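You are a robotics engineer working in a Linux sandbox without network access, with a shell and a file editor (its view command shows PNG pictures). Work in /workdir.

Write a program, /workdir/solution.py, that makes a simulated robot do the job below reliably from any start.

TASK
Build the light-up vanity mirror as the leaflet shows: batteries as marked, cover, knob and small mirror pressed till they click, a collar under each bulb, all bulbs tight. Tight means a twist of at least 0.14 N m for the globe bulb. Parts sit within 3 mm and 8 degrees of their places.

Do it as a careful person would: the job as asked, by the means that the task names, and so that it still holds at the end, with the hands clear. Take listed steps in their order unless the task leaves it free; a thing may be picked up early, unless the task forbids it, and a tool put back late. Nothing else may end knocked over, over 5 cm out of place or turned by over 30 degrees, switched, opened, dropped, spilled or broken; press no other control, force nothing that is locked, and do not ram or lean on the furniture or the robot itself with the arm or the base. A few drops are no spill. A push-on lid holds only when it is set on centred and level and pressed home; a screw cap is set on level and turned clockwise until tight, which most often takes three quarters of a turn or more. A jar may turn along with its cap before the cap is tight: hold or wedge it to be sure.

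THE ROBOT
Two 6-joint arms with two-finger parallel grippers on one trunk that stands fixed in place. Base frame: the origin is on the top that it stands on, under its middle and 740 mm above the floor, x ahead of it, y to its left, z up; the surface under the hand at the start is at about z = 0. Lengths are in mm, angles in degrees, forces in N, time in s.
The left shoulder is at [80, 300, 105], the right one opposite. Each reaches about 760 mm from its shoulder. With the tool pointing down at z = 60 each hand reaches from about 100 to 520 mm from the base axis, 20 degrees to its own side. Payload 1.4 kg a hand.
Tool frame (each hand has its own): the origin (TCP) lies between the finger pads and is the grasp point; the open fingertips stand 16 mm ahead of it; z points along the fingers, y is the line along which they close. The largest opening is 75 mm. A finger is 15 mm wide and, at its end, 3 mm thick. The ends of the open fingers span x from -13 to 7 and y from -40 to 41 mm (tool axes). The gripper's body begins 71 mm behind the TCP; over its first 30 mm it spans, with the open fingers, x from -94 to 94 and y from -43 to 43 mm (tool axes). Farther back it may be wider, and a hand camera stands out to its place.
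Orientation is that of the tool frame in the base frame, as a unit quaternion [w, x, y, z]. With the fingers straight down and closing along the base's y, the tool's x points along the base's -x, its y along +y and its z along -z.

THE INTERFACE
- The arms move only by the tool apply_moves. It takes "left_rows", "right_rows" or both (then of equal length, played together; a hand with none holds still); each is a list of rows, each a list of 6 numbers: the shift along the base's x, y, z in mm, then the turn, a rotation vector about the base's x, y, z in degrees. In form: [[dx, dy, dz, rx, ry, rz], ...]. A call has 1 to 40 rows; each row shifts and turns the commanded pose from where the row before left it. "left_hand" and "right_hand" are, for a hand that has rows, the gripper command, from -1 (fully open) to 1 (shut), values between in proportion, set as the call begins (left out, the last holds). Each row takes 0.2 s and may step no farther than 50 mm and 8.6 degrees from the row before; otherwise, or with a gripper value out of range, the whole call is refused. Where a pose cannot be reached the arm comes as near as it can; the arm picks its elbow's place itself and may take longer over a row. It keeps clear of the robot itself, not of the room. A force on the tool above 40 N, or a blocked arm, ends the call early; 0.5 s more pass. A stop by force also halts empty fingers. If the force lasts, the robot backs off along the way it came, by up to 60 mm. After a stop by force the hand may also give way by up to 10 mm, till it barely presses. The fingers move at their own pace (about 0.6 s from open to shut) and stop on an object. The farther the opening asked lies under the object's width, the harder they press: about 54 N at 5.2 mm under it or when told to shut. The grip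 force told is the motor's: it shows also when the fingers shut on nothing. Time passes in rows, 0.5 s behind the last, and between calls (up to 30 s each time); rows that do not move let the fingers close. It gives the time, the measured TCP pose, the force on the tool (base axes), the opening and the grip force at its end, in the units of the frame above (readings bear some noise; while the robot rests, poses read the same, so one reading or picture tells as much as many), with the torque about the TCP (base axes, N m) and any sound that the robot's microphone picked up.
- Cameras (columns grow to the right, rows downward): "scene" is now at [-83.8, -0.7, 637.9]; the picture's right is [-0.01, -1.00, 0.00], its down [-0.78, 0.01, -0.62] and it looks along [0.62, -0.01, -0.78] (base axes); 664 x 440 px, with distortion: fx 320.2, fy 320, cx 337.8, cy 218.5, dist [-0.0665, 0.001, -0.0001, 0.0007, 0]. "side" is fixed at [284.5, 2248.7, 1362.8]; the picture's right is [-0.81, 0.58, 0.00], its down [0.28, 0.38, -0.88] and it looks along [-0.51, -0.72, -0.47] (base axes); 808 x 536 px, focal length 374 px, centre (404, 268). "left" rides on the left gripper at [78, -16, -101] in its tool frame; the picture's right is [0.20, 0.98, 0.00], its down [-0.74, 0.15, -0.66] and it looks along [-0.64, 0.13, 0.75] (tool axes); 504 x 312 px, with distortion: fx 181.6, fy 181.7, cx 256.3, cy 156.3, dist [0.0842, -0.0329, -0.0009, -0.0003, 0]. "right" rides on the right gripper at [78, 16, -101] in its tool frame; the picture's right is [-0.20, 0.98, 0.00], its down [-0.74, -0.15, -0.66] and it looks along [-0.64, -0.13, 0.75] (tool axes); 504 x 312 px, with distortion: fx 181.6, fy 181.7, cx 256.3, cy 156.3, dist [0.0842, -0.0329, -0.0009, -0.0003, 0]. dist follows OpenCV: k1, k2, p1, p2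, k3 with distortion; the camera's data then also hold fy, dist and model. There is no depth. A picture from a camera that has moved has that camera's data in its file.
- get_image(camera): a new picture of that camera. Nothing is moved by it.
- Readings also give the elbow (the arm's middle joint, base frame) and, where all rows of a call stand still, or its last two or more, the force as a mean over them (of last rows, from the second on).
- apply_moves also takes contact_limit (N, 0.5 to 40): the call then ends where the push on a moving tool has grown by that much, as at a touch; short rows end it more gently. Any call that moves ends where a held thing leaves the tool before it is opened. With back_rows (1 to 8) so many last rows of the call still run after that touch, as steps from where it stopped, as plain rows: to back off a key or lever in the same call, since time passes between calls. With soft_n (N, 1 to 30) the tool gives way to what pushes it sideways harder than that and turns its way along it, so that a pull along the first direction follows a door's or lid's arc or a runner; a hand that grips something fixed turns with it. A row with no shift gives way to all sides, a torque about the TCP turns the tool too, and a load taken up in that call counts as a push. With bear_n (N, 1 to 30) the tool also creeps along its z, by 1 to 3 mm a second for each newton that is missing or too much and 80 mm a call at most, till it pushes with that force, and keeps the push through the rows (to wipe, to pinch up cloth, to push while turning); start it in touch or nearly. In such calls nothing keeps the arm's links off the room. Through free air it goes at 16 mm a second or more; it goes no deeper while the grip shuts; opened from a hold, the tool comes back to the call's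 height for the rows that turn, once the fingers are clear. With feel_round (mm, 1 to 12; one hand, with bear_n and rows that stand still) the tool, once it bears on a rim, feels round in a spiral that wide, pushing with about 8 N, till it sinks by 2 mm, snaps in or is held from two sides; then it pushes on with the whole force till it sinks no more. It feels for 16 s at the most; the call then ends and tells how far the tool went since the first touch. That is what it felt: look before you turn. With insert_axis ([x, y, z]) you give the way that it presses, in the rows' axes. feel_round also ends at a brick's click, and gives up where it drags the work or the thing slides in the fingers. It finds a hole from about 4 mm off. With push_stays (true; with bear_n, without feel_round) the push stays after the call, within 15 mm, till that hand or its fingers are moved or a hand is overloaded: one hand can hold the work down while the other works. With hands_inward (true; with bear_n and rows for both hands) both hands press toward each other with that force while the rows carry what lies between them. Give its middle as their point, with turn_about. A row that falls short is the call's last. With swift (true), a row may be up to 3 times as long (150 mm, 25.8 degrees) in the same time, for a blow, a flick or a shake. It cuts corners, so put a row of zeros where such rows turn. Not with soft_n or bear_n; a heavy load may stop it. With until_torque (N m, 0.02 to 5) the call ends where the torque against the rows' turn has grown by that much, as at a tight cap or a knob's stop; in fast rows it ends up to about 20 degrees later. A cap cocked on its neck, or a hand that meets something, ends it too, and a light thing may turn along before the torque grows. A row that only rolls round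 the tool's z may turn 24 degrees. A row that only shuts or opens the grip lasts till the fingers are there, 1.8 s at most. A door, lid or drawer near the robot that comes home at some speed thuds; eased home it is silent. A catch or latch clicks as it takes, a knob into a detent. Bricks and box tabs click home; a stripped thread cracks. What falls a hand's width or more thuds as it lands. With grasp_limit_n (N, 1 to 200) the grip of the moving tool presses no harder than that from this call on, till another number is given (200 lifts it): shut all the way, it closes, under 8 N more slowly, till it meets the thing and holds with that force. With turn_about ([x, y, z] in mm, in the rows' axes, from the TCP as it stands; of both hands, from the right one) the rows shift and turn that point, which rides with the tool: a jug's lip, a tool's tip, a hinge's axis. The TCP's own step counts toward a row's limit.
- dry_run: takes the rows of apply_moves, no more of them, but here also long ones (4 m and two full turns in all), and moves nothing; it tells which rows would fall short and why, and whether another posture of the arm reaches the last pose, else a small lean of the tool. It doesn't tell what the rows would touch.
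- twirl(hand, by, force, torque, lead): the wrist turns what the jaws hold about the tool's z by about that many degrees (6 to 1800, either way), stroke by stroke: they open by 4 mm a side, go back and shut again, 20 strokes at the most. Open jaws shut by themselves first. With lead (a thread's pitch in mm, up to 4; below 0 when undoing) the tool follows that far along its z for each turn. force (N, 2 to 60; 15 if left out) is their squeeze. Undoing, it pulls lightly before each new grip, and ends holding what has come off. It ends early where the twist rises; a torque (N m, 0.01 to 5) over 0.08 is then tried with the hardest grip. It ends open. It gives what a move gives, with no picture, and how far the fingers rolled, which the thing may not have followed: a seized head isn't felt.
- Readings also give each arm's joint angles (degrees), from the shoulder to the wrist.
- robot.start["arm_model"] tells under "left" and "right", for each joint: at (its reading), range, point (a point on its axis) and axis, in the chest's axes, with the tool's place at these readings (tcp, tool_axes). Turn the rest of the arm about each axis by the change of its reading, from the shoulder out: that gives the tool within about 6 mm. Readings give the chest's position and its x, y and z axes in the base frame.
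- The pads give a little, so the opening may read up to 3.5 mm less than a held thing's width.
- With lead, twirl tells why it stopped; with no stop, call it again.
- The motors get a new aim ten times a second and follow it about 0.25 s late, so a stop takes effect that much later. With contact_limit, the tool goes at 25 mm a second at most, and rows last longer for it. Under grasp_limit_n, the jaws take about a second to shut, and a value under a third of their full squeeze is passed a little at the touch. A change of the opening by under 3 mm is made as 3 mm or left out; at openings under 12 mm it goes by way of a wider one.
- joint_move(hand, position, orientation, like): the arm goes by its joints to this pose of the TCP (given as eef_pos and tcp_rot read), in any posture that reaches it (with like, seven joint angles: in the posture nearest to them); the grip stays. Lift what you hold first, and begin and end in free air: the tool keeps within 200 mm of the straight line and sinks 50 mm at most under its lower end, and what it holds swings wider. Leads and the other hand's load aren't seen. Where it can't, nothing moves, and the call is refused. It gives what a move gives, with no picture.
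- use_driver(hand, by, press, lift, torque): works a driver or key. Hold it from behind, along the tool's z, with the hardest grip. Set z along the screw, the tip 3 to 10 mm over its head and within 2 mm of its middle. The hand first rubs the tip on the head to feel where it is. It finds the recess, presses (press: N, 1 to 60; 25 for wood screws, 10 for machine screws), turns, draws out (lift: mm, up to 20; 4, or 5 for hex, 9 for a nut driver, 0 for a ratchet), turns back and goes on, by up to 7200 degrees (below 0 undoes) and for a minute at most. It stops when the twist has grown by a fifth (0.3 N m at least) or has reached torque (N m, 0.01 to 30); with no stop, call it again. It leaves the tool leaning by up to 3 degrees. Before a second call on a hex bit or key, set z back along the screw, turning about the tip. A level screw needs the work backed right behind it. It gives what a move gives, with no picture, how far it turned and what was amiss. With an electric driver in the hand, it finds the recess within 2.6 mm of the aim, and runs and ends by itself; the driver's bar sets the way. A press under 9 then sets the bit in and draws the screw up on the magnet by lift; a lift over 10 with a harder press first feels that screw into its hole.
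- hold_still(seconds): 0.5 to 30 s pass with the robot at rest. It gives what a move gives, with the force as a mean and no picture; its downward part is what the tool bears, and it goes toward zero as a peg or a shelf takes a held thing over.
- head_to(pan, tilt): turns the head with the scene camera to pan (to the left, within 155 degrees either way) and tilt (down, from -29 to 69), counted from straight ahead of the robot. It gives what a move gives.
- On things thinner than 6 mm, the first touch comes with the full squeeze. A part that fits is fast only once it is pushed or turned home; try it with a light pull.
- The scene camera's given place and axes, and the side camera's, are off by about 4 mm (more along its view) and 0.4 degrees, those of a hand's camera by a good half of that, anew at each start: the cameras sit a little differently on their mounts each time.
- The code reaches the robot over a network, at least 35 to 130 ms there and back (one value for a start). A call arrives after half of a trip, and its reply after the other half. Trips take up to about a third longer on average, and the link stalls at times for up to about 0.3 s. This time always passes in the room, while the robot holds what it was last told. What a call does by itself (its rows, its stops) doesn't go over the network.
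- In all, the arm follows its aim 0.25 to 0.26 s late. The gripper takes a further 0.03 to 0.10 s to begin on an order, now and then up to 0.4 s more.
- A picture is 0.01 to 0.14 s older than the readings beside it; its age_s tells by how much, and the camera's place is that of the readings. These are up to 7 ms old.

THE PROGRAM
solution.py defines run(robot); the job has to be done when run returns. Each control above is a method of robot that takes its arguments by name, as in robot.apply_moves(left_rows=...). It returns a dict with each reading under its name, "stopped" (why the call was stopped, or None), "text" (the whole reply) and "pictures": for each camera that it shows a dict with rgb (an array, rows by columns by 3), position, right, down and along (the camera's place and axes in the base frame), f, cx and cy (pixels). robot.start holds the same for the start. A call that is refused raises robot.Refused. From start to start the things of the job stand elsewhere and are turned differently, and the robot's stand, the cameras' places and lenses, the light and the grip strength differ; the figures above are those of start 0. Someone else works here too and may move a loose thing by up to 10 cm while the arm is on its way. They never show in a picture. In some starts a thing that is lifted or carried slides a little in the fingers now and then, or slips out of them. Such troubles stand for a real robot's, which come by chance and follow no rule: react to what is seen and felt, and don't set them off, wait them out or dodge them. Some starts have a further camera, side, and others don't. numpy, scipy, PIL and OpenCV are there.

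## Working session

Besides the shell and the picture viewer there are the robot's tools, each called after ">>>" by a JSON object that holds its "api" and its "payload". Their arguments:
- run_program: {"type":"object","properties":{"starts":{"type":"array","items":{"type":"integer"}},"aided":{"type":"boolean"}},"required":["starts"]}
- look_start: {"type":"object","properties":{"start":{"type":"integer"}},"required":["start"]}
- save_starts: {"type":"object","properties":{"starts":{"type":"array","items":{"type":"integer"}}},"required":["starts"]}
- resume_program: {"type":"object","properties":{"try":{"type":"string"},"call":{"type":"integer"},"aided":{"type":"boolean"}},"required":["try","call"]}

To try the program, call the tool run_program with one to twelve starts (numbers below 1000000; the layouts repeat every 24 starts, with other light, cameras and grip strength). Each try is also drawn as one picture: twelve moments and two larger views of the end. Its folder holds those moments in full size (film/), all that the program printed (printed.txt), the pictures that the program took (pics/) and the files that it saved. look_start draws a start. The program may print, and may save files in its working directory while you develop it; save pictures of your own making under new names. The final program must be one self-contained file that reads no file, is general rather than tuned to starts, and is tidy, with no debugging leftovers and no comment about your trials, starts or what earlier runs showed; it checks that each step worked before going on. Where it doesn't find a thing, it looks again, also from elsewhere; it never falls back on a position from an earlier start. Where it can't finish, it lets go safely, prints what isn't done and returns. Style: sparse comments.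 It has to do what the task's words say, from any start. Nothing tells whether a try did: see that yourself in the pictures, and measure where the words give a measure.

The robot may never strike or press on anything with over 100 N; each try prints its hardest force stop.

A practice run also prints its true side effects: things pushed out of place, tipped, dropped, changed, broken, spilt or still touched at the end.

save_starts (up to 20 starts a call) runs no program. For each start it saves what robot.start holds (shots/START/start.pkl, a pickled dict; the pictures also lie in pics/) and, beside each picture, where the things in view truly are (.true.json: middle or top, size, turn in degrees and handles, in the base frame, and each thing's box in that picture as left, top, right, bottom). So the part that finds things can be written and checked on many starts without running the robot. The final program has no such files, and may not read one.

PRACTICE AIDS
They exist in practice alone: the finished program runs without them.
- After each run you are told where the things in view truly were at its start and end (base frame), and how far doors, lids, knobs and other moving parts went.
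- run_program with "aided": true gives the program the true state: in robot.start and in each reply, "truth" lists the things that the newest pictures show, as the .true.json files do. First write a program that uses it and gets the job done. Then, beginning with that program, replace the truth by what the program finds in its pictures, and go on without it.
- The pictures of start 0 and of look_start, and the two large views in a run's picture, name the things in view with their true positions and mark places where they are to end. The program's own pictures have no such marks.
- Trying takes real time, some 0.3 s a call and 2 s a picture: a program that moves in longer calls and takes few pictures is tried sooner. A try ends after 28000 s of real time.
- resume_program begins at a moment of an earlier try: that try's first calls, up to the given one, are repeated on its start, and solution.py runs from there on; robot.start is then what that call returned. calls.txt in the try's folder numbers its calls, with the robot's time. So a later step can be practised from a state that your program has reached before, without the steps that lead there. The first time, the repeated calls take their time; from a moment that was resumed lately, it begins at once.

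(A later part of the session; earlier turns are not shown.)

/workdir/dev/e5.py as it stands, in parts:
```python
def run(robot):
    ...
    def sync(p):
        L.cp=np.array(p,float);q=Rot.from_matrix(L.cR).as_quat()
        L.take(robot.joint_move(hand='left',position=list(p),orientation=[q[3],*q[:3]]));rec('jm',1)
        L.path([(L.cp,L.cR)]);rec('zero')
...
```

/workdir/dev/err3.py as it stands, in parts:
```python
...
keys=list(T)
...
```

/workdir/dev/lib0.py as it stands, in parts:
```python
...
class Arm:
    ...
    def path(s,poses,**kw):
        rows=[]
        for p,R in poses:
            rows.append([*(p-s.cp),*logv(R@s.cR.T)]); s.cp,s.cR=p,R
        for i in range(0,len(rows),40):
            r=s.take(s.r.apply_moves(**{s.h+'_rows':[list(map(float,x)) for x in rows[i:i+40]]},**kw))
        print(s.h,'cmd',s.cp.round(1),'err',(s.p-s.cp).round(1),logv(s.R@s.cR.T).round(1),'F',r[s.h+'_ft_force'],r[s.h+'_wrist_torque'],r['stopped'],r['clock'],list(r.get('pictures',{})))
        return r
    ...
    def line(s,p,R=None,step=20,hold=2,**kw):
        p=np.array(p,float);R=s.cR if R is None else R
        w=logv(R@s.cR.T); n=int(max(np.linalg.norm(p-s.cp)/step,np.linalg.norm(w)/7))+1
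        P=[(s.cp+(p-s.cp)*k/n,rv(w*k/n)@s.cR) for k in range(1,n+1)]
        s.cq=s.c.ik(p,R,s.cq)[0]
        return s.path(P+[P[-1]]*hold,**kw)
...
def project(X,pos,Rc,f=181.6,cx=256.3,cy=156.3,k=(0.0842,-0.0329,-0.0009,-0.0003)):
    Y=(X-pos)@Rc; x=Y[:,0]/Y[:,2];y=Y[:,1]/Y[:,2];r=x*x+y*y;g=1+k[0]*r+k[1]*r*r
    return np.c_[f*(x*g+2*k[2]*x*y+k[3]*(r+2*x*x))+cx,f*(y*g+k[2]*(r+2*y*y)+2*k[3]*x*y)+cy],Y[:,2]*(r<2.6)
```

View /workdir/v/a.png

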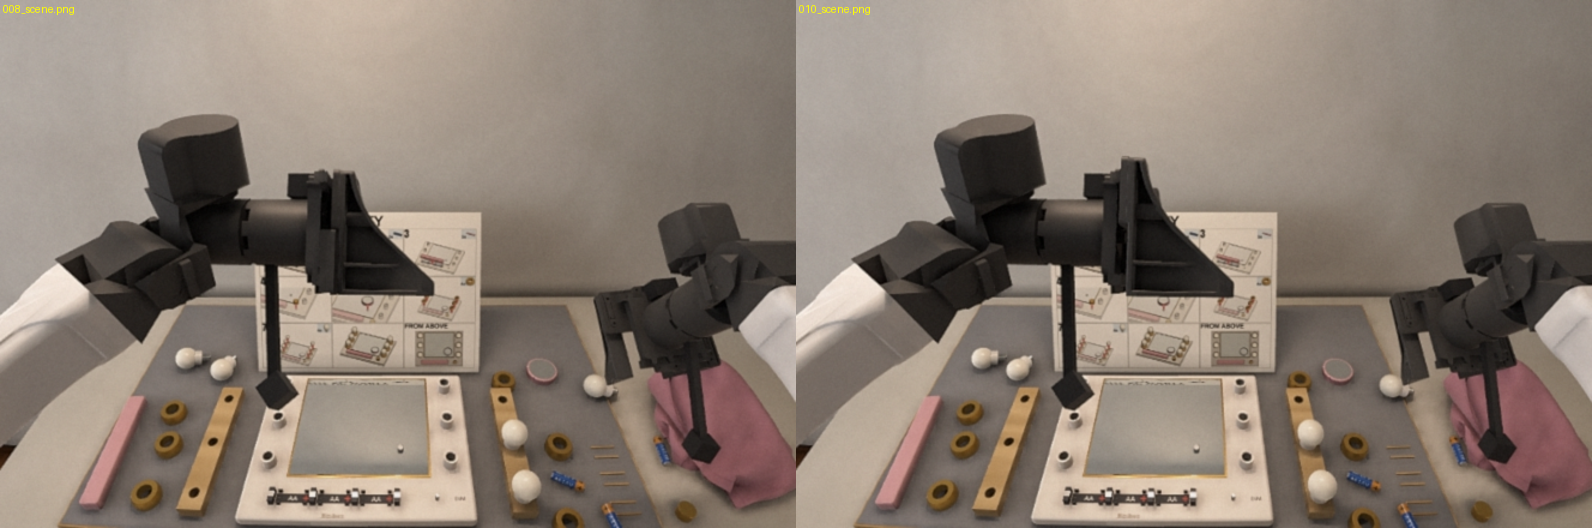

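View /workdir/v/b.png

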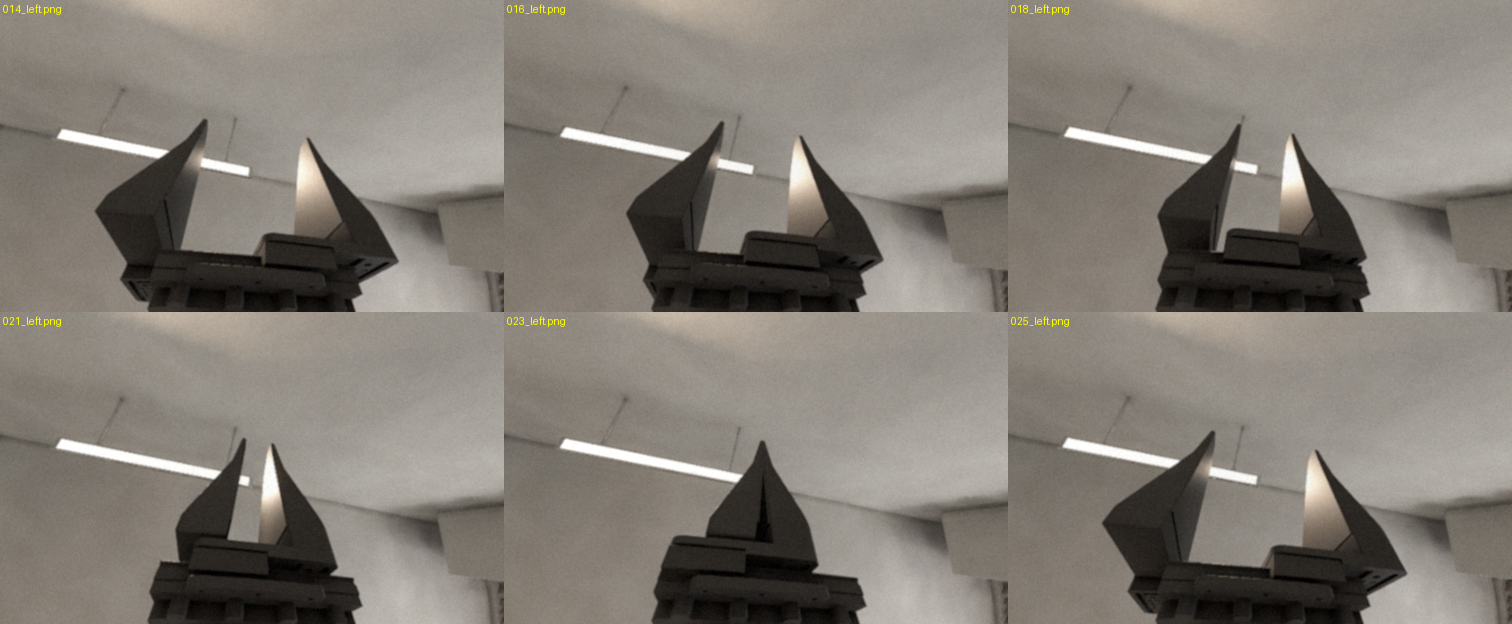

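View /workdir/start0/pics/000_scene.png

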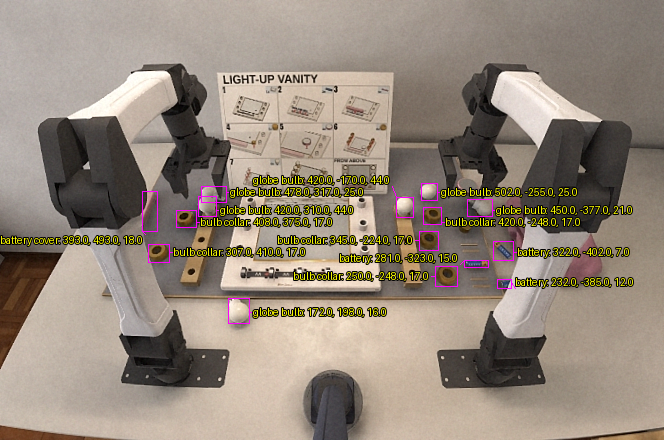

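```bash
cd /workdir; cat > dev/t1.py <<'E'
import sys; sys.path.insert(0,'dev')
from lib0 import *
from PIL import Image, ImageDraw
L=pickle.load(open('runs/008_start10/log.pkl','rb'))
ims=[]
for l in L[:2]:
    P=l['r']['pictures']['scene']; Rc=np.array([P['right'],P['down'],P['along']]).T; pos=np.array(P['position'])
    print(l['p'],((pos-l['p'])@l['R']).round())
    # rectify to tool plane y=y0
    y0=0 if not ims else np.sign(((pos-l['p'])@l['R'])[1])*37.5
    zs=np.arange(-280,40,.4); xs=np.arange(-140,130,.4)
    Z,X=np.meshgrid(zs,xs); W=np.c_[X.ravel(),0*X.ravel()+y0,Z.ravel()]@l['R'].T+l['p']
    uv,_=project(W,pos,Rc,P['f'],P['cx'],P['cy'],P['dist'][:4])
    im=cv2.remap(P['rgb'],uv.reshape(*Z.shape,2).astype(np.float32),None,cv2.INTER_CUBIC)
    im=(255*(im/255.)**.6).astype(np.uint8)
    for z in range(-280,40,20): cv2.line(im,(int((z+280)/.4),0),(int((z+280)/.4),8),(255,0,0)); cv2.putText(im,str(z),(int((z+280)/.4)-10,20),0,.35,(255,0,0))
    for x in range(-140,130,20): cv2.line(im,(0,int((x+140)/.4)),(8,int((x+140)/.4)),(255,0,0)); cv2.putText(im,str(x),(10,int((x+140)/.4)+4),0,.35,(255,0,0))
    cv2.drawMarker(im,(700,350),(0,255,0))
    ims.append(im)
Image.fromarray(np.hstack(ims)).save('v/a.png')
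E
python3 dev/t1.py
```

```text
[229.2 -10.  435.2] [ -11. -376.  -13.]
[228.9  -9.9 434.9] [ -11. -376.  -11.]
```

View /workdir/v/a.png

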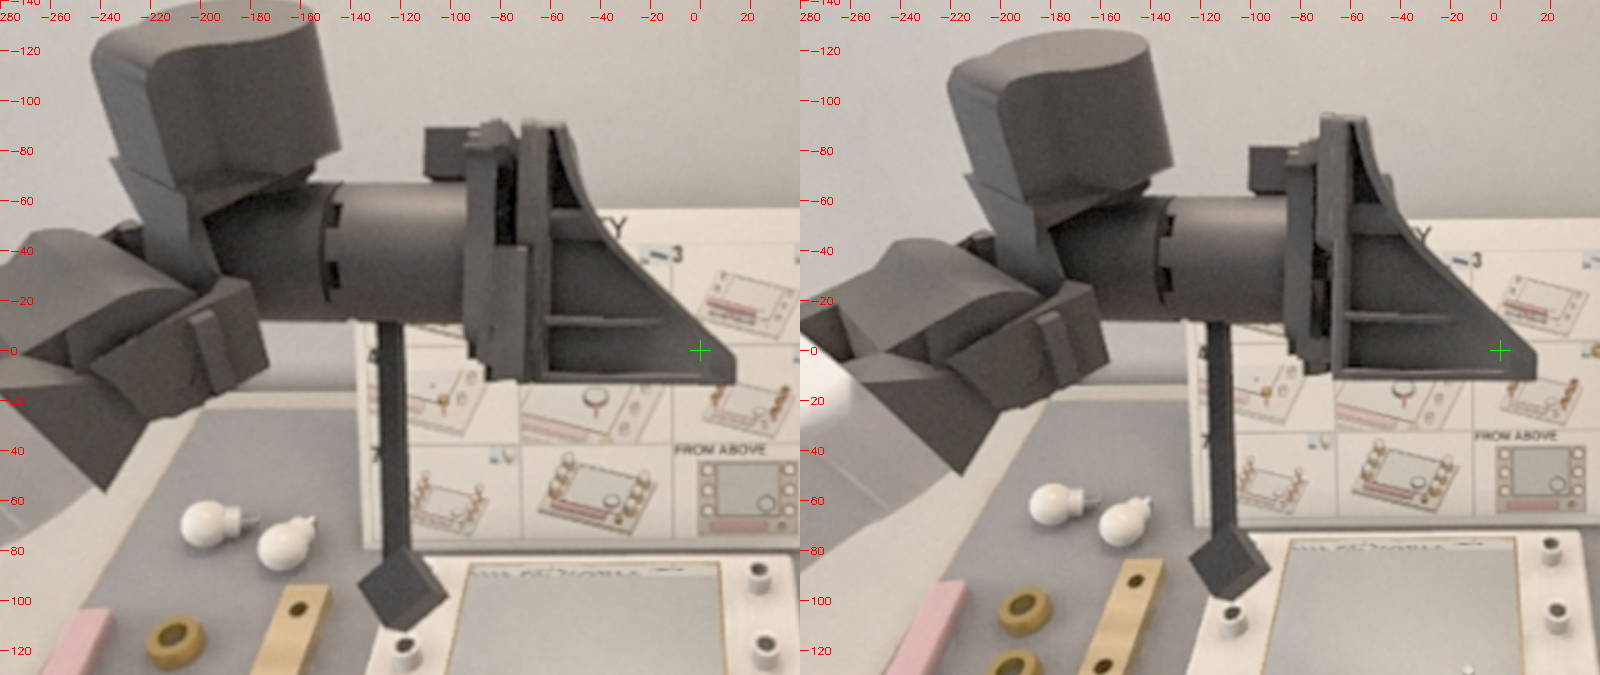

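```bash
cd /workdir; cat > dev/t1.py <<'E'
import sys; sys.path.insert(0,'dev')
from lib0 import *
from PIL import Image, ImageDraw
L=pickle.load(open('runs/008_start10/log.pkl','rb'))
ims=[]
for l in (L[2],L[6]):
    P=l['r']['pictures']['left']; Rc=np.array([P['right'],P['down'],P['along']]).T; pos=np.array(P['position'])
    print(l['tag'],((pos-l['p'])@l['R']).round(2),(l['R'].T@Rc).T.round(4))
    zs=np.arange(30,-100,-.25); ys=np.arange(-85,85,.25)
    Y,Z=np.meshgrid(ys,zs); W=np.c_[0*Y.ravel()+7,Y.ravel(),Z.ravel()]@l['R'].T+l['p']
    uv,_=project(W,pos,Rc,P['f'],P['cx'],P['cy'],P['dist'][:4])
    im=cv2.remap(P['rgb'],uv.reshape(*Z.shape,2).astype(np.float32),None,cv2.INTER_CUBIC)
    im=(255*(im/255.)**.6).astype(np.uint8)
    for z in range(-100,30,10): cv2.line(im,(0,int((30-z)*4)),(680,int((30-z)*4)),(255,120,120)); cv2.putText(im,str(z),(0,int((30-z)*4)),0,.35,(255,0,0))
    for y in range(-80,85,10): cv2.line(im,((y+85)*4,0),((y+85)*4,520),(255,120,120)); cv2.putText(im,str(y),((y+85)*4-8,10),0,.35,(255,0,0))
    ims.append(im)
Image.fromarray(np.hstack(ims)).save('v/a.png')
E
python3 dev/t1.py
```

```text
74.5 [  78.84  -16.58 -100.78] [[ 2.029e-01  9.791e-01 -3.000e-04]
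 [-7.389e-01  1.529e-01 -6.563e-01]
 [-6.426e-01  1.334e-01  7.545e-01]]
0.0 [  78.69  -16.43 -100.87] [[ 0.2031  0.9791  0.002 ]
 [-0.7384  0.1545 -0.6564]
 [-0.6431  0.1318  0.7544]]
```

View /workdir/v/a.png

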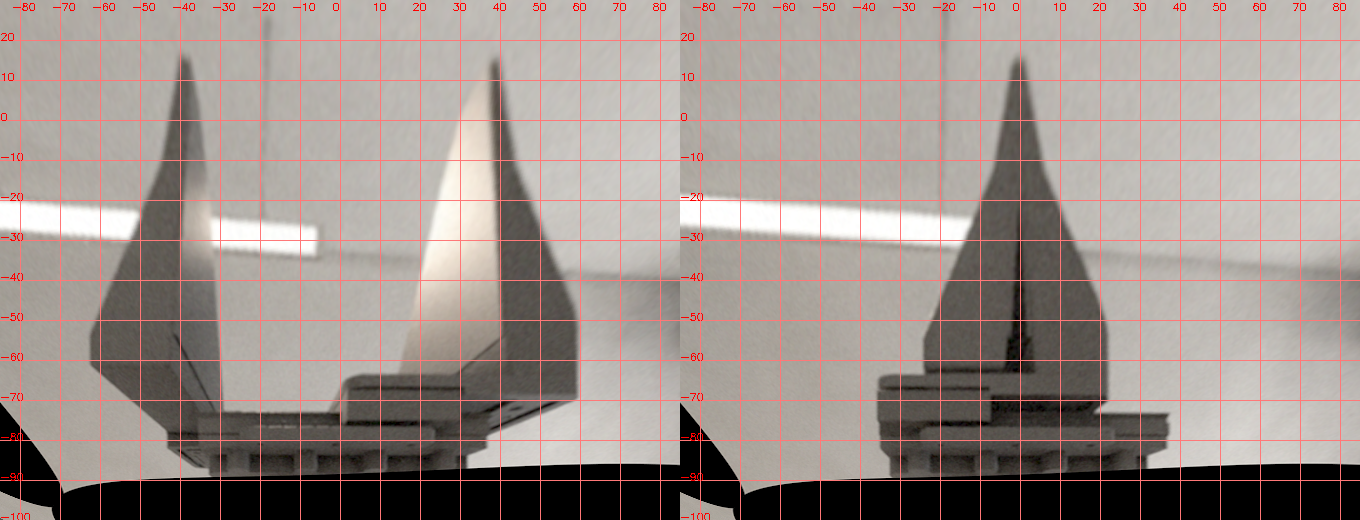

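```bash
cd /workdir; cat dev/err3.py; cat dev/e4.py; python3 -c "
import pickle
L=pickle.load(open('runs/006_start0/log.pkl','rb'))
l=L[3];P=l['r']['pictures'][l['h']];print({k:v for k,v in P.items() if k!='rgb'},l['p'],l['q'])
s=pickle.load(open('shots/0/start.pkl','rb'));print(s['arm_model']['left']);print(s.keys())
"; cat shots/0/pics/000_scene.true.json | head -c 1500; python3 -c "import torch" ; python3 -c "import sklearn"; python3 -c "import numba"; python3 -c "import matplotlib"
```

```text
import sys;sys.path.insert(0,'dev')
from vis0 import *
from scipy.optimize import minimize
np.set_printoptions(precision=2,suppress=True,linewidth=220)
D=pickle.load(open('dev/ba2.pkl','rb'))
def grav(c,q):
    p,R,A,P=c.fk(q)
    com=[(P[1]+P[2])/2,(P[2]+P[3])/2,(P[3]+P[4])/2,P[5],p+R@[-40,0,-95]]; ms=[1.47,.98,.47,.4,.75]
    return np.array([sum(m*9.81e-3*np.cross(x-P[i],[0,0,-1])@A[i] for k,(m,x) in enumerate(zip(ms,com)) if k+1>=i) for i in range(6)]),A,P,p
S=[]
for s in (0,4,5,21):
    st=pickle.load(open(f'shots/{s}/start.pkl','rb'))
    for h in ('left','right'):
        c=Chain(st['arm_model'][h],np.array([0,0,105.])); Ts=[];ys=[];Cs=[];Js=[]
        for d in D:
            if d['s']!=s or d['e']['h']!=h or d['n']<120: continue
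            e=d['e'];v=d['v'];tau,A,P,p=grav(c,e['q'])
            J=np.vstack([np.cross(A,v.pos-P).T*np.pi/180,A.T])
            y=np.r_[d['pos']+d['F']-v.pos,logv(d['Rc']@v.Rc.T)]
            if abs(y[3:]).max()>7: continue
            HE=np.kron(np.eye(2),e['R']); er=c.ik(e['cp'],e['cR'],e['q'])[0]-e['q']
            T={'off':J,'het':HE[:,:3],'her':HE[:,3:],'sag':(J*tau)[:,1:3],'sagw':(J*tau)[:,3:],'sgn':(J*np.tanh(tau/.05))[:,1:],'bt':np.eye(6)[:,:3],'br':np.vstack([np.cross(np.eye(3),v.pos-P[0]).T*np.pi/180,np.eye(3)])[:,:2],
               'len':np.vstack([np.array([P[2]-P[1],P[3]-P[2],p-P[3]]).T*.01,np.zeros((3,3))]),'gain':J*(e['q']-c.at)*.01,
               'sin':np.hstack([J*np.sin(np.radians(e['q'])),J*np.cos(np.radians(e['q']))]),
               'scale':np.r_[(d['pos']-[0,0,30])*.01,0,0,0][:,None],'foc':np.r_[v.Rc[:,2]*(d['pos'][2]-30)/v.Rc[2,2]*.01,0,0,0][:,None], 'serr':J*np.tanh(er/.1),'warp':np.kron(np.eye(6)[:,:3],(p-[350,300 if h=='left' else -300,120])[None]*.01)}
            Ts.append(T);ys.append(y);Cs.append(d['C']);Js.append(J)
        S.append(({k:np.vstack([t[k] for t in Ts]) for k in T},np.concatenate(ys),Cs,Js))
from scipy.linalg import block_diag
keys=list(T)
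def nll(x,show=False):
    s=np.exp(x);tot=0
    for T,y,Cs,Js in S:
        K=sum(a*a*T[k]@T[k].T for k,a in zip(keys,s))+block_diag(*[C*s[-4]**2+np.diag([s[-3]]*3+[s[-2]]*3)**2+J@J.T*s[-1]**2 for C,J in zip(Cs,Js)])
        al=np.linalg.solve(K,y);tot+=y@al+np.linalg.slogdet(K)[1]
        if show: print({k:(a*a*T[k].T@al).round(2).tolist() for k,a in zip(keys,s) if k in('sag','bt','br','scale','foc','serr','len','sgn')})
    return tot
o=minimize(nll,np.log(np.r_[np.full(len(keys),.5),1,.3,.05,.05]),method='L-BFGS-B',bounds=[(-5,4)]*(len(keys)+4))
print(o.fun,dict(zip(keys+['C','t','r','j'],np.exp(o.x).round(3).tolist())));nll(o.x,True)
def run(robot):
    L=Arm(robot,'left'); out=open('out.txt','w')
    np.set_printoptions(precision=2,suppress=True,linewidth=200)
    def rec(t):
        qc=L.c.ik(L.cp,L.cR,L.q)[0]
        print(t,L.last['clock'],'p',L.p,'e',L.p-L.cp,'dq',L.q-qc,'F',L.last['left_ft_force'],file=out)
    L.line([330,300,140],DOWN);rec('go')
    L.line([270,170,130],DOWN);rec('go')
    for i in range(4): L.path([(L.cp,L.cR)]);rec('hold1')
    for i in range(3): L.path([(L.cp,L.cR)]*5);rec('hold5')
    L.take(robot.hold_still(seconds=2));rec('still')
    for ax in range(3):
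        for sg in (1,-1):
            for i in range(7):
                L.path([(L.cp+np.eye(3)[ax]*sg,L.cR)]);rec(f'step{ax}{sg:+d}')
    for tgt in ([300,200,110],[250,150,100],[330,130,115]):
        L.line(tgt,DOWN,hold=0);rec('line')
        for i in range(6):
            L.path([(L.cp+(tgt-L.p),rv(logv(DOWN@L.R.T))@L.cR)]);rec(f'fix {(L.p-tgt).round(1)} {logv(L.R@DOWN.T).round(1)}')
    for i in range(3):
        L.line(L.cp+[0,0,-10],step=2,hold=0);rec('slow down')
    print(L.last['text'],file=out)
    out.close()
{'position': array([297.8, 398.2, 217.2]), 'right': array([0.6404, 0.7678, 0.0219]), 'down': array([ 0.3798, -0.3414,  0.8597]), 'along': array([ 0.6676, -0.5422, -0.5102]), 'f': 181.6, 'cx': 256.3, 'cy': 156.3, 'fy': 181.7, 'dist': array([ 0.0842, -0.0329, -0.0009, -0.0003,  0.    ]), 'model': 'radial', 'age_s': 0.101} [380.8 330.5 147.4] [ -5.2   3.5  95.3  67.2  78.  -55.6]
{'at': [0.51, 25.2, 0.0, 74.15, 81.45, 89.39, 0.54], 'range': [[-148.0, 173.0], [-88.0, 118.0], [0.0, 0.0], [2.0, 175.0], [-88.0, 88.0], [2.0, 178.0], [-118.0, 118.0]], 'point': [[60.0, 300.0, -40.9], [80.0, 299.8, 0.0], [80.0, 299.8, 0.0], [192.4, 298.8, 238.9], [443.9, 296.5, 258.3], [482.3, 296.2, 183.8], [442.3, 296.2, 149.0]], 'axis': [[0.0, 0.0, -1.0], [0.0089, 1.0, 0.0], [0.0, 0.0, 0.0], [0.0089, 1.0, 0.0], [0.0089, 1.0, 0.0], [0.9999, -0.0089, -0.0139], [0.014, 0.0105, 0.9998]], 'slides': [False, False, False, False, False, False, False], 'tcp': [396.5, 294.8, 18.7], 'tool_axes': [[-0.9999, -0.0005, 0.014], [-0.0006, 0.9999, -0.0105], [-0.014, -0.0105, -0.9998]]}
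dict_keys(['stopped', 'text', 'clock', 'left_eef_pos', 'left_tcp_rot', 'left_ft_force', 'left_wrist_torque', 'left_opening', 'left_grasp_force', 'left_joint angles', 'left_elbow', 'right_eef_pos', 'right_tcp_rot', 'right_ft_force', 'right_wrist_torque', 'right_opening', 'right_grasp_force', 'right_joint angles', 'right_elbow', 'chest position', 'chest axes', 'head pan, tilt', 'pictures', 'arm_model'])
{"time_s": 0.0, "things": [{"name": "bulb collar", "centre": [201.0, 398.0, 17.0], "size": [44.0, 44.0, 18.0], "yaw": 180.0, "tilt": 0, "foot_top_z": [8.0, 26.0]}, {"name": "bulb collar", "centre": [307.0, 410.0, 17.0], "size": [44.0, 44.0, 18.0], "yaw": -89.0, "tilt": 0, "foot_top_z": [8.0, 26.0], "box": [148, 244, 169, 262]}, {"name": "bulb collar", "centre": [408.0, 375.0, 17.0], "size": [44.0, 44.0, 18.0], "yaw": -135.0, "tilt": 0, "foot_top_z": [8.0, 26.0], "box": [176, 210, 196, 227]}, {"name": "bulb collar", "centre": [250.0, -248.0, 17.0], "size": [44.0, 44.0, 18.0], "yaw": -90.0, "tilt": 0, "foot_top_z": [8.0, 26.0], "box": [435, 266, 457, 286]}, {"name": "bulb collar", "centre": [345.0, -224.0, 17.0], "size": [44.0, 44.0, 18.0], "yaw": -96.0, "tilt": 0, "foot_top_z": [8.0, 26.0], "box": [419, 231, 438, 250]}, {"name": "bulb collar", "centre": [420.0, -248.0, 17.0], "size": [44.0, 44.0, 18.0], "yaw": -90.0, "tilt": 0, "foot_top_z": [8.0, 26.0], "box": [423, 207, 441, 224]}, {"name": "globe bulb", "centre": [172.0, 198.0, 16.0], "size": [40.0, 40.0, 66.0], "yaw": -32.0, "tilt": 74, "foot_top_z": [-19.0, 52.0], "box": [228, 298, 249, 323]}, {"name": "globe bulb", "centre": [478.0, 317.0, 25.0], "size": [40.0, 40.0, 66.0], "yaw": -104.0, "tilt": 74, "foot_top_z": [-4.0, 53.0], "box": [201, 186, 226, 202]}, {"name": "globe bulb", "centre": [420.0, 310.0, 44.0], "size":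 [40.0, 40.0, 66.0], "yaw": -90.0, "tilt": 0, "foot_top_z": [11.0, 77.0], "box": [198, 196, 216, 216]}, Traceback (most recent call last):
  File "<string>", line 1, in <module>
    import torch
ModuleNotFoundError: No module named 'torch'
Traceback (most recent call last):
  File "<string>", line 1, in <module>
    import sklearn
ModuleNotFoundError: No module named 'sklearn'
Traceback (most recent call last):
  File "<string>", line 1, in <module>
    import numba
ModuleNotFoundError: No module named 'numba'
Traceback (most recent call last):
  File "<string>", line 1, in <module>
    import matplotlib
ModuleNotFoundError: No module named 'matplotlib'
```

```bash
cd /workdir; time python3 dev/err3.py; cat runs/007_start0/out.txt | cut -c1-170 | head -75
```

```text
-43.25290145322544 {'off': 1.196, 'het': 1.59, 'her': 0.148, 'sag': 0.057, 'sagw': 0.269, 'sgn': 0.146, 'bt': 5.664, 'br': 0.615, 'len': 0.007, 'gain': 0.007, 'sin': 0.062, 'scale': 0.007, 'foc': 0.171, 'serr': 0.069, 'warp': 0.074, 'C': 1.463, 't': 0.007, 'r': 0.072, 'j': 0.019}
{'sag': [0.04, 0.01], 'sgn': [-0.01, 0.0, -0.02, 0.07, 0.03], 'bt': [-5.43, 0.54, -0.45], 'br': [0.12, -0.3], 'len': [-0.0, -0.0, -0.0], 'scale': [-0.0], 'foc': [0.1], 'serr': [-0.14, -0.03, -0.0, -0.01, -0.04, -0.04]}
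{'sag': [0.08, 0.04], 'sgn': [0.0, -0.01, -0.05, 0.05, 0.13], 'bt': [-15.82, 2.14, -0.72], 'br': [-0.07, -1.04], 'len': [0.0, 0.0, -0.0], 'scale': [0.0], 'foc': [0.09], 'serr': [-0.08, -0.03, -0.01, -0.04, -0.06, -0.05]}
{'sag': [0.07, -0.0], 'sgn': [0.0, -0.0, -0.03, 0.1, -0.01], 'bt': [-2.73, 0.1, -1.76], 'br': [-0.05, -0.99], 'len': [0.0, -0.0, -0.0], 'scale': [0.0], 'foc': [-0.01], 'serr': [-0.07, -0.04, -0.0, -0.04, 0.0, -0.1]}
{'sag': [0.05, 0.0], 'sgn': [-0.0, -0.0, -0.03, 0.09, 0.05], 'bt': [-8.28, 3.2, -0.54], 'br': [-0.24, -0.73], 'len': [-0.0, -0.0, -0.0], 'scale': [-0.0], 'foc': [0.04], 'serr': [-0.09, -0.03, 0.01, -0.02, -0.04, -0.04]}
{'sag': [0.0, 0.03], 'sgn': [0.02, -0.0, 0.04, 0.19, -0.02], 'bt': [9.93, -1.41, -0.96], 'br': [0.1, -1.38], 'len': [-0.0, 0.0, 0.0], 'scale': [-0.0], 'foc': [-0.35], 'serr': [-0.17, -0.03, 0.05, -0.0, -0.03, -0.01]}
{'sag': [-0.01, 0.02], 'sgn': [0.01, 0.01, 0.27, -0.02, -0.01], 'bt': [11.75, 2.77, 0.97], 'br': [-0.1, -0.25], 'len': [0.0, -0.0, -0.0], 'scale': [-0.0], 'foc': [0.05], 'serr': [-0.06, -0.03, 0.04, -0.1, 0.04, -0.06]}
{'sag': [0.07, 0.0], 'sgn': [-0.01, 0.0, 0.0, 0.09, 0.03], 'bt': [0.87, 0.54, -1.22], 'br': [0.18, -0.57], 'len': [-0.0, -0.0, 0.0], 'scale': [-0.0], 'foc': [-0.08], 'serr': [-0.09, 0.0, 0.01, -0.02, -0.11, -0.01]}
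{'sag': [0.06, 0.01], 'sgn': [-0.0, -0.0, 0.09, 0.15, 0.01], 'bt': [-8.86, 5.02, -0.09], 'br': [-0.27, -0.58], 'len': [0.0, -0.0, -0.0], 'scale': [-0.0], 'foc': [-0.06], 'serr': [-0.16, -0.03, -0.02, -0.01, 0.01, -0.04]}
go 1.8 p [330.9 298.8 137.6] e [ 0.9 -1.2 -2.4] dq [ 0.    0.8  -0.24  0.13 -0.4   0.1 ] F [2.7, -1.1, 1.2]
go 4.4 p [268.4 171.7 131.3] e [-1.6  1.7  1.3] dq [-0.4  -0.05 -0.05  0.6  -0.49 -0.51] F [1.9, 0.0, 0.7]
hold1 5.2 p [268.4 171.7 131.3] e [-1.6  1.7  1.3] dq [-0.4  -0.05 -0.05  0.6  -0.49 -0.51] F [2.0, 0.1, 1.3]
hold1 6.0 p [268.4 171.6 131.3] e [-1.6  1.6  1.3] dq [-0.4  -0.05 -0.05  0.6  -0.49 -0.51] F [2.1, -0.5, 0.6]
hold1 6.8 p [268.3 171.6 131.2] e [-1.7  1.6  1.2] dq [-0.4  -0.05 -0.05  0.6  -0.49 -0.51] F [1.3, -0.8, 0.8]
hold1 7.6 p [268.3 171.6 131.2] e [-1.7  1.6  1.2] dq [-0.4  -0.05 -0.05  0.6  -0.49 -0.51] F [1.4, 0.1, 0.2]
hold5 9.1 p [268.3 171.6 131.2] e [-1.7  1.6  1.2] dq [-0.4  -0.05 -0.05  0.6  -0.49 -0.51] F [0.9, 0.0, -0.1]
hold5 10.7 p [268.2 171.6 131.2] e [-1.8  1.6  1.2] dq [-0.4  -0.15 -0.05  0.61 -0.5  -0.51] F [1.3, 0.6, 0.6]
hold5 12.3 p [268.1 171.6 131.2] e [-1.9  1.6  1.2] dq [-0.4  -0.15 -0.05  0.61 -0.5  -0.51] F [1.5, -0.7, 0.7]
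still 14.9 p [268.1 171.5 131.1] e [-1.9  1.5  1.1] dq [-0.4  -0.15 -0.05  0.61 -0.5  -0.41] F [1.3, 0.4, -0.4]
step0+1 15.7 p [268.  170.9 131. ] e [-3.   0.9  1. ] dq [-0.21 -0.25  0.15  0.59 -0.5  -0.22] F [-0.2, 0.7, 0.5]
step0+1 16.5 p [268.1 171.1 131. ] e [-3.9  1.1  1. ] dq [-0.12 -0.44  0.36  0.58 -0.5  -0.22] F [0.0, 0.7, -0.3]
step0+1 17.2 p [268.7 170.9 131.2] e [-4.3  0.9  1.2] dq [-0.03 -0.63  0.56  0.37 -0.5  -0.03] F [-1.4, 0.5, -0.6]
step0+1 18.0 p [269.3 170.8 130.7] e [-4.7  0.8  0.7] dq [ 0.06 -0.63  0.57  0.46 -0.5  -0.04] F [-1.7, 0.9, -1.5]
step0+1 18.8 p [269.6 171.1 130.6] e [-5.4  1.1  0.6] dq [ 0.05 -0.82  0.77  0.45 -0.5   0.05] F [-2.0, 1.6, -1.3]
step0+1 19.6 p [270.8 170.4 130.4] e [-5.2  0.4  0.4] dq [ 0.14 -0.62  0.68  0.43 -0.5   0.13] F [-2.5, 0.7, -1.6]
step0+1 20.4 p [271.2 170.8 130.4] e [-5.8  0.8  0.4] dq [ 0.13 -0.81  0.89  0.42 -0.5   0.22] F [-1.1, 2.4, -1.5]
step0-1 21.2 p [271.1 170.6 130.4] e [-4.9  0.6  0.4] dq [ 0.04 -0.62  0.68  0.43 -0.5   0.13] F [-1.4, 0.6, -0.9]
step0-1 22.0 p [271.1 170.5 130.4] e [-3.9  0.5  0.4] dq [-0.05 -0.42  0.38  0.44 -0.5   0.04] F [-1.3, 1.0, -1.1]
step0-1 22.8 p [270.9 170.3 130.4] e [-3.1  0.3  0.4] dq [-0.04 -0.23  0.27  0.46 -0.5  -0.04] F [-0.6, 0.2, -1.2]
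step0-1 23.6 p [270.9 170.3 130.5] e [-2.1  0.3  0.5] dq [-0.13 -0.03  0.06  0.37 -0.5  -0.13] F [1.1, -0.5, 0.3]
step0-1 24.4 p [271.1 169.6 130.5] e [-0.9 -0.4  0.5] dq [-0.12  0.16 -0.14  0.28 -0.5  -0.12] F [1.6, -0.6, 2.0]
step0-1 25.2 p [271.1 169.8 130.5] e [ 0.1 -0.2  0.5] dq [-0.21  0.35 -0.35  0.39 -0.5  -0.21] F [0.0, -0.2, 1.0]
step0-1 26.0 p [270.9 169.7 130.5] e [ 0.9 -0.3  0.5] dq [-0.3   0.45 -0.55  0.41 -0.4  -0.3 ] F [2.2, -1.5, 1.3]
step1+1 26.8 p [270.6 170.1 130.1] e [ 0.6 -0.9  0.1] dq [-0.12  0.54 -0.56  0.31 -0.4  -0.12] F [2.8, -0.9, 1.9]
step1+1 27.6 p [270.5 170.2 130.4] e [ 0.5 -1.8  0.4] dq [ 0.06  0.64 -0.66  0.41 -0.4   0.05] F [2.1, -1.9, 1.2]
step1+1 28.3 p [270.6 170.7 130.7] e [ 0.6 -2.3  0.7] dq [ 0.14  0.64 -0.66  0.42 -0.4   0.13] F [2.0, -1.8, 1.2]
step1+1 29.1 p [269.7 171.7 130. ] e [-0.3 -2.3  0. ] dq [ 0.12  0.64 -0.56  0.42 -0.4   0.31] F [1.0, -1.2, 0.0]
step1+1 29.9 p [269.7 172.1 130.3] e [-0.3 -2.9  0.3] dq [ 0.3   0.53 -0.56  0.42 -0.4   0.29] F [3.0, -2.7, 0.5]
step1+1 30.7 p [269.2 174.  129.6] e [-0.8 -2.  -0.4] dq [ 0.18  0.53 -0.36  0.33 -0.4   0.28] F [1.7, -1.6, 1.4]
step1+1 31.5 p [269.6 174.9 129.7] e [-0.4 -2.1 -0.3] dq [ 0.16  0.62 -0.46  0.33 -0.4   0.26] F [1.4, -1.7, 0.2]
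step1-1 32.3 p [269.6 174.7 129.7] e [-0.4 -1.3 -0.3] dq [-0.02  0.53 -0.36  0.43 -0.4   0.08] F [1.4, -1.1, -0.2]
step1-1 33.1 p [269.4 174.5 129.9] e [-0.6 -0.5 -0.1] dq [ 0.    0.33 -0.26  0.33 -0.4  -0.1 ] F [2.0, -1.5, 0.8]
step1-1 33.9 p [268.8 173.7 129.9] e [-1.2 -0.3 -0.1] dq [-0.08  0.24 -0.16  0.32 -0.4  -0.18] F [2.0, -0.6, 0.1]
step1-1 34.7 p [268.7 173.5 129.9] e [-1.3  0.5 -0.1] dq [-0.26  0.14 -0.06  0.32 -0.4  -0.27] F [1.2, -1.8, 0.5]
step1-1 35.4 p [268.2 172.5 130. ] e [-1.8  0.5  0. ] dq [-0.14  0.04  0.04  0.31 -0.4  -0.25] F [1.1, 1.1, 1.4]
step1-1 36.2 p [268.1 171.9 129.6] e [-1.9  0.9 -0.4] dq [-0.22 -0.05  0.14  0.31 -0.4  -0.23] F [0.8, 0.2, 0.7]
step1-1 37.1 p [268.1 171.9 129.6] e [-1.9  1.9 -0.4] dq [-0.4  -0.15  0.25  0.31 -0.4  -0.41] F [0.9, 0.6, 0.3]
step2+1 37.9 p [267.9 171.8 129.8] e [-2.1  1.8 -1.2] dq [-0.4  -0.05  0.47  0.18 -0.39 -0.41] F [-1.2, 1.4, -1.1]
step2+1 38.7 p [268.1 171.7 130.1] e [-1.9  1.7 -1.9] dq [-0.4  -0.05  0.6  -0.05 -0.39 -0.41] F [-0.9, 2.1, -1.5]
step2+1 39.5 p [268.7 171.3 130.7] e [-1.3  1.3 -2.3] dq [-0.4  -0.05  0.73 -0.28 -0.4  -0.41] F [-0.5, 0.8, -1.5]
step2+1 40.2 p [269.7 170.6 132.8] e [-0.3  0.6 -1.2] dq [-0.3  -0.06  0.36 -0.3  -0.4  -0.4 ] F [-1.2, 1.2, -2.2]
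step2+1 41.0 p [269.1 170.9 132.9] e [-0.9  0.9 -2.1] dq [-0.3  -0.07  0.6  -0.33 -0.4  -0.4 ] F [-1.8, 1.6, -1.7]
step2+1 41.8 p [269.1 170.4 133.8] e [-0.9  0.4 -2.2] dq [-0.2  -0.17  0.63 -0.46 -0.4  -0.3 ] F [-1.2, 0.2, -1.5]
step2+1 42.6 p [269.7 170.  135.6] e [-0.3  0.  -1.4] dq [-0.2  -0.08  0.47 -0.39 -0.4  -0.3 ] F [-1.7, 1.4, -1.6]
step2-1 43.4 p [269.7 170.  135.6] e [-0.3  0.  -0.4] dq [-0.2  -0.08  0.23 -0.16 -0.4  -0.3 ] F [-1.1, 1.4, -1.9]
step2-1 44.3 p [269.8 169.6 135.5] e [-0.2 -0.4  0.5] dq [-0.2  -0.07 -0.   -0.03 -0.4  -0.2 ] F [0.8, 0.5, 0.5]
step2-1 45.1 p [269.9 169.7 135.5] e [-0.1 -0.3  1.5] dq [-0.2  -0.06 -0.23  0.2  -0.4  -0.2 ] F [-0.3, 0.7, 0.2]
step2-1 45.8 p [269.9 169.7 135.4] e [-0.1 -0.3  2.4] dq [-0.2  -0.06 -0.47  0.42 -0.4  -0.2 ] F [1.1, -0.1, 0.5]
step2-1 46.6 p [269.8 169.6 134.8] e [-0.2 -0.4  2.8] dq [-0.2  -0.06 -0.5   0.55 -0.4  -0.2 ] F [-0.4, -0.3, 0.8]
step2-1 47.4 p [269.5 169.5 133.4] e [-0.5 -0.5  2.4] dq [-0.1  -0.05 -0.43  0.38 -0.4  -0.1 ] F [0.4, 0.6, 1.4]
step2-1 48.2 p [269.5 169.5 133.4] e [-0.5 -0.5  3.4] dq [-0.1  -0.05 -0.66  0.7  -0.4  -0.1 ] F [1.6, 0.6, 1.1]
line 49.4 p [297.3 198.7 115.1] e [-2.7 -1.3  5.1] dq [ 0.11 -1.01 -0.14  0.65 -0.4   0.2 ] F [-0.2, -0.6, 1.3]
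fix [-0.5  0.4 -2.3] [0.  0.7 0.1] 50.2 p [299.5 200.4 107.7] e [-3.2 -0.9  2.8] dq [ 0.15 -0.59  0.03  0.57 -0.48  0.25] F [-1.5, -0.3, 0.1]
fix [ 0.9  0.4 -2.3] [0.1 0.3 0.1] 51.0 p [300.9 200.4 107.7] e [-2.3 -0.5  0.5] dq [-0.03 -0.09  0.11  0.34 -0.51  0.18] F [0.3, -1.0, 1.1]
fix [ 0.8  0.3 -2.2] [0.  0.3 0.1] 51.8 p [300.8 200.3 107.8] e [-1.5 -0.2 -1.7] dq [-0.17  0.33  0.11  0.18 -0.61  0.15] F [0.9, -1.4, 0.7]
fix [ 0.  -0.6 -1.8] [ 0.1  0.2 -0.1] 52.6 p [300.  199.4 108.2] e [-1.5 -0.8 -3.5] dq [-0.16  0.7   0.15  0.1  -0.63  0.08] F [1.2, -1.5, -1.7]
fix [0.4 0.3 1. ] [-0.2 -0.5  0.1] 53.4 p [300.4 200.3 111. ] e [-1.1 -0.5 -2.5] dq [-0.22  0.3   0.35 -0.16 -0.6   0.1 ] F [1.5, -1.0, 0.0]
fix [0.3 0.4 0.9] [ 0.  -0.5 -0.2] 54.1 p [300.3 200.4 110.9] e [-0.8 -0.1 -1.6] dq [-0.25 -0.02  0.42 -0.3  -0.56 -0.11] F [1.6, 0.5, 0.3]
line 55.5 p [251.2 150.7 100.4] e [1.2 0.7 0.4] dq [-0.26  0.6  -0.58  0.58  0.   -0.16] F [4.4, -0.6, 1.2]
fix [-0.9  0.1  0. ] [0.  0.1 0. ] 56.4 p [249.1 150.1 100. ] e [0.3 0.8 0.4] dq [-0.2   0.54 -0.55  0.68  0.04 -0.09] F [3.0, -1.3, 1.5]
fix [-0.6  0.1 -0.1] [0.  0.1 0. ] 57.1 p [249.4 150.1  99.9] e [-0.3  0.9  0.3] dq [-0.16  0.45 -0.45  0.66 -0.02 -0.05] F [1.9, -0.6, 0.5]
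fix [-0.6  0.1 -0.1] [0.  0.1 0. ] 57.9 p [249.4 150.1  99.9] e [-0.9  1.   0.2] dq [-0.15  0.42 -0.37  0.71 -0.08 -0.03] F [0.9, -0.5, 0.8]
fix [-0.6  0.1 -0.1] [0.  0.1 0. ] 58.7 p [249.4 150.1  99.9] e [-1.5  1.1  0.1] dq [-0.13  0.4  -0.3   0.76 -0.14 -0.02] F [1.0, -0.6, -0.1]
fix [ 1.  -0.8 -0.5] [-0.3 -0.3  0. ] 59.5 p [251.  149.2  99.5] e [-0.5  0.3 -0.4] dq [-0.12  0.37 -0.23  0.42 -0.21 -0.01] F [1.6, -0.4, 0.4]
fix [ 0.9 -0.8 -0.5] [-0.2 -0.3  0. ] 60.3 p [250.9 149.2  99.5] e [ 0.4 -0.5 -0.9] dq [-0.16  0.22 -0.02 -0.12 -0.31 -0.04] F [1.8, 0.1, 0.6]
line 61.9 p [327.5 128.8 113.6] e [-2.5 -1.2 -1.4] dq [ 0.37 -0.84  1.42 -0.99  0.    0.37] F [-4.3, 2.7, -2.9]
fix [-0.1  0.6  0.8] [0.1 0.2 0.1] 62.7 p [329.9 130.6 115.8] e [-2.6 -0.6 -0.6] dq [ 0.24 -0.82  1.14 -0.63  0.02  0.43] F [-3.8, 0.9, -1.5]
fix [0.7 0.2 0.1] [0.1 0.2 0.2] 63.5 p [330.7 130.2 115.1] e [-1.9 -0.4 -0.5] dq [ 0.14 -0.47  0.7  -0.29  0.01  0.46] F [-3.4, 0.7, -2.2]
fix [0.7 0.2 0.2] [ 0.   0.1 -0.1] 64.3 p [330.7 130.2 115.2] e [-1.2 -0.2 -0.3] dq [ 0.03 -0.12  0.25 -0.03 -0.    0.27] F [-1.0, 0.5, -0.8]
fix [0.8 0.2 0.2] [ 0.   0.1 -0.1] 65.1 p [330.8 130.2 115.2] e [-0.4 -0.  -0.1] dq [-0.06  0.11 -0.08  0.17 -0.05  0.07] F [-0.9, 0.3, 0.0]
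fix [ 1.1 -0.4  0. ] [ 0.  -0.1 -0.2] 65.9 p [331.1 129.6 115. ] e [ 0.7 -0.4 -0.1] dq [-0.06  0.25 -0.33  0.18 -0.11 -0.05] F [1.6, -1.1, 1.9]
fix [ 0.2 -0.3 -0.7] [0.  0.1 0. ] 66.7 p [330.2 129.7 114.3] e [ 0.9 -0.7 -0.8] dq [-0.04  0.44 -0.4   0.16 -0.06 -0.06] F [1.5, -0.8, 0.9]
slow down 68.5 p [329.7 130.5 105.7] e [0.4 0.1 0.6] dq [-0.04  0.39 -0.61  0.61 -0.06 -0.06] F [1.1, 1.1, 1.7]
slow down 70.2 p [328.4 131.3  94.4] e [-0.9  0.9 -0.7] dq [-0.04  0.26 -0.11  0.34 -0.06 -0.06] F [-0.1, -1.0, 0.3]
real	0m6.021s
user	0m11.404s
sys	0m0.099s
```

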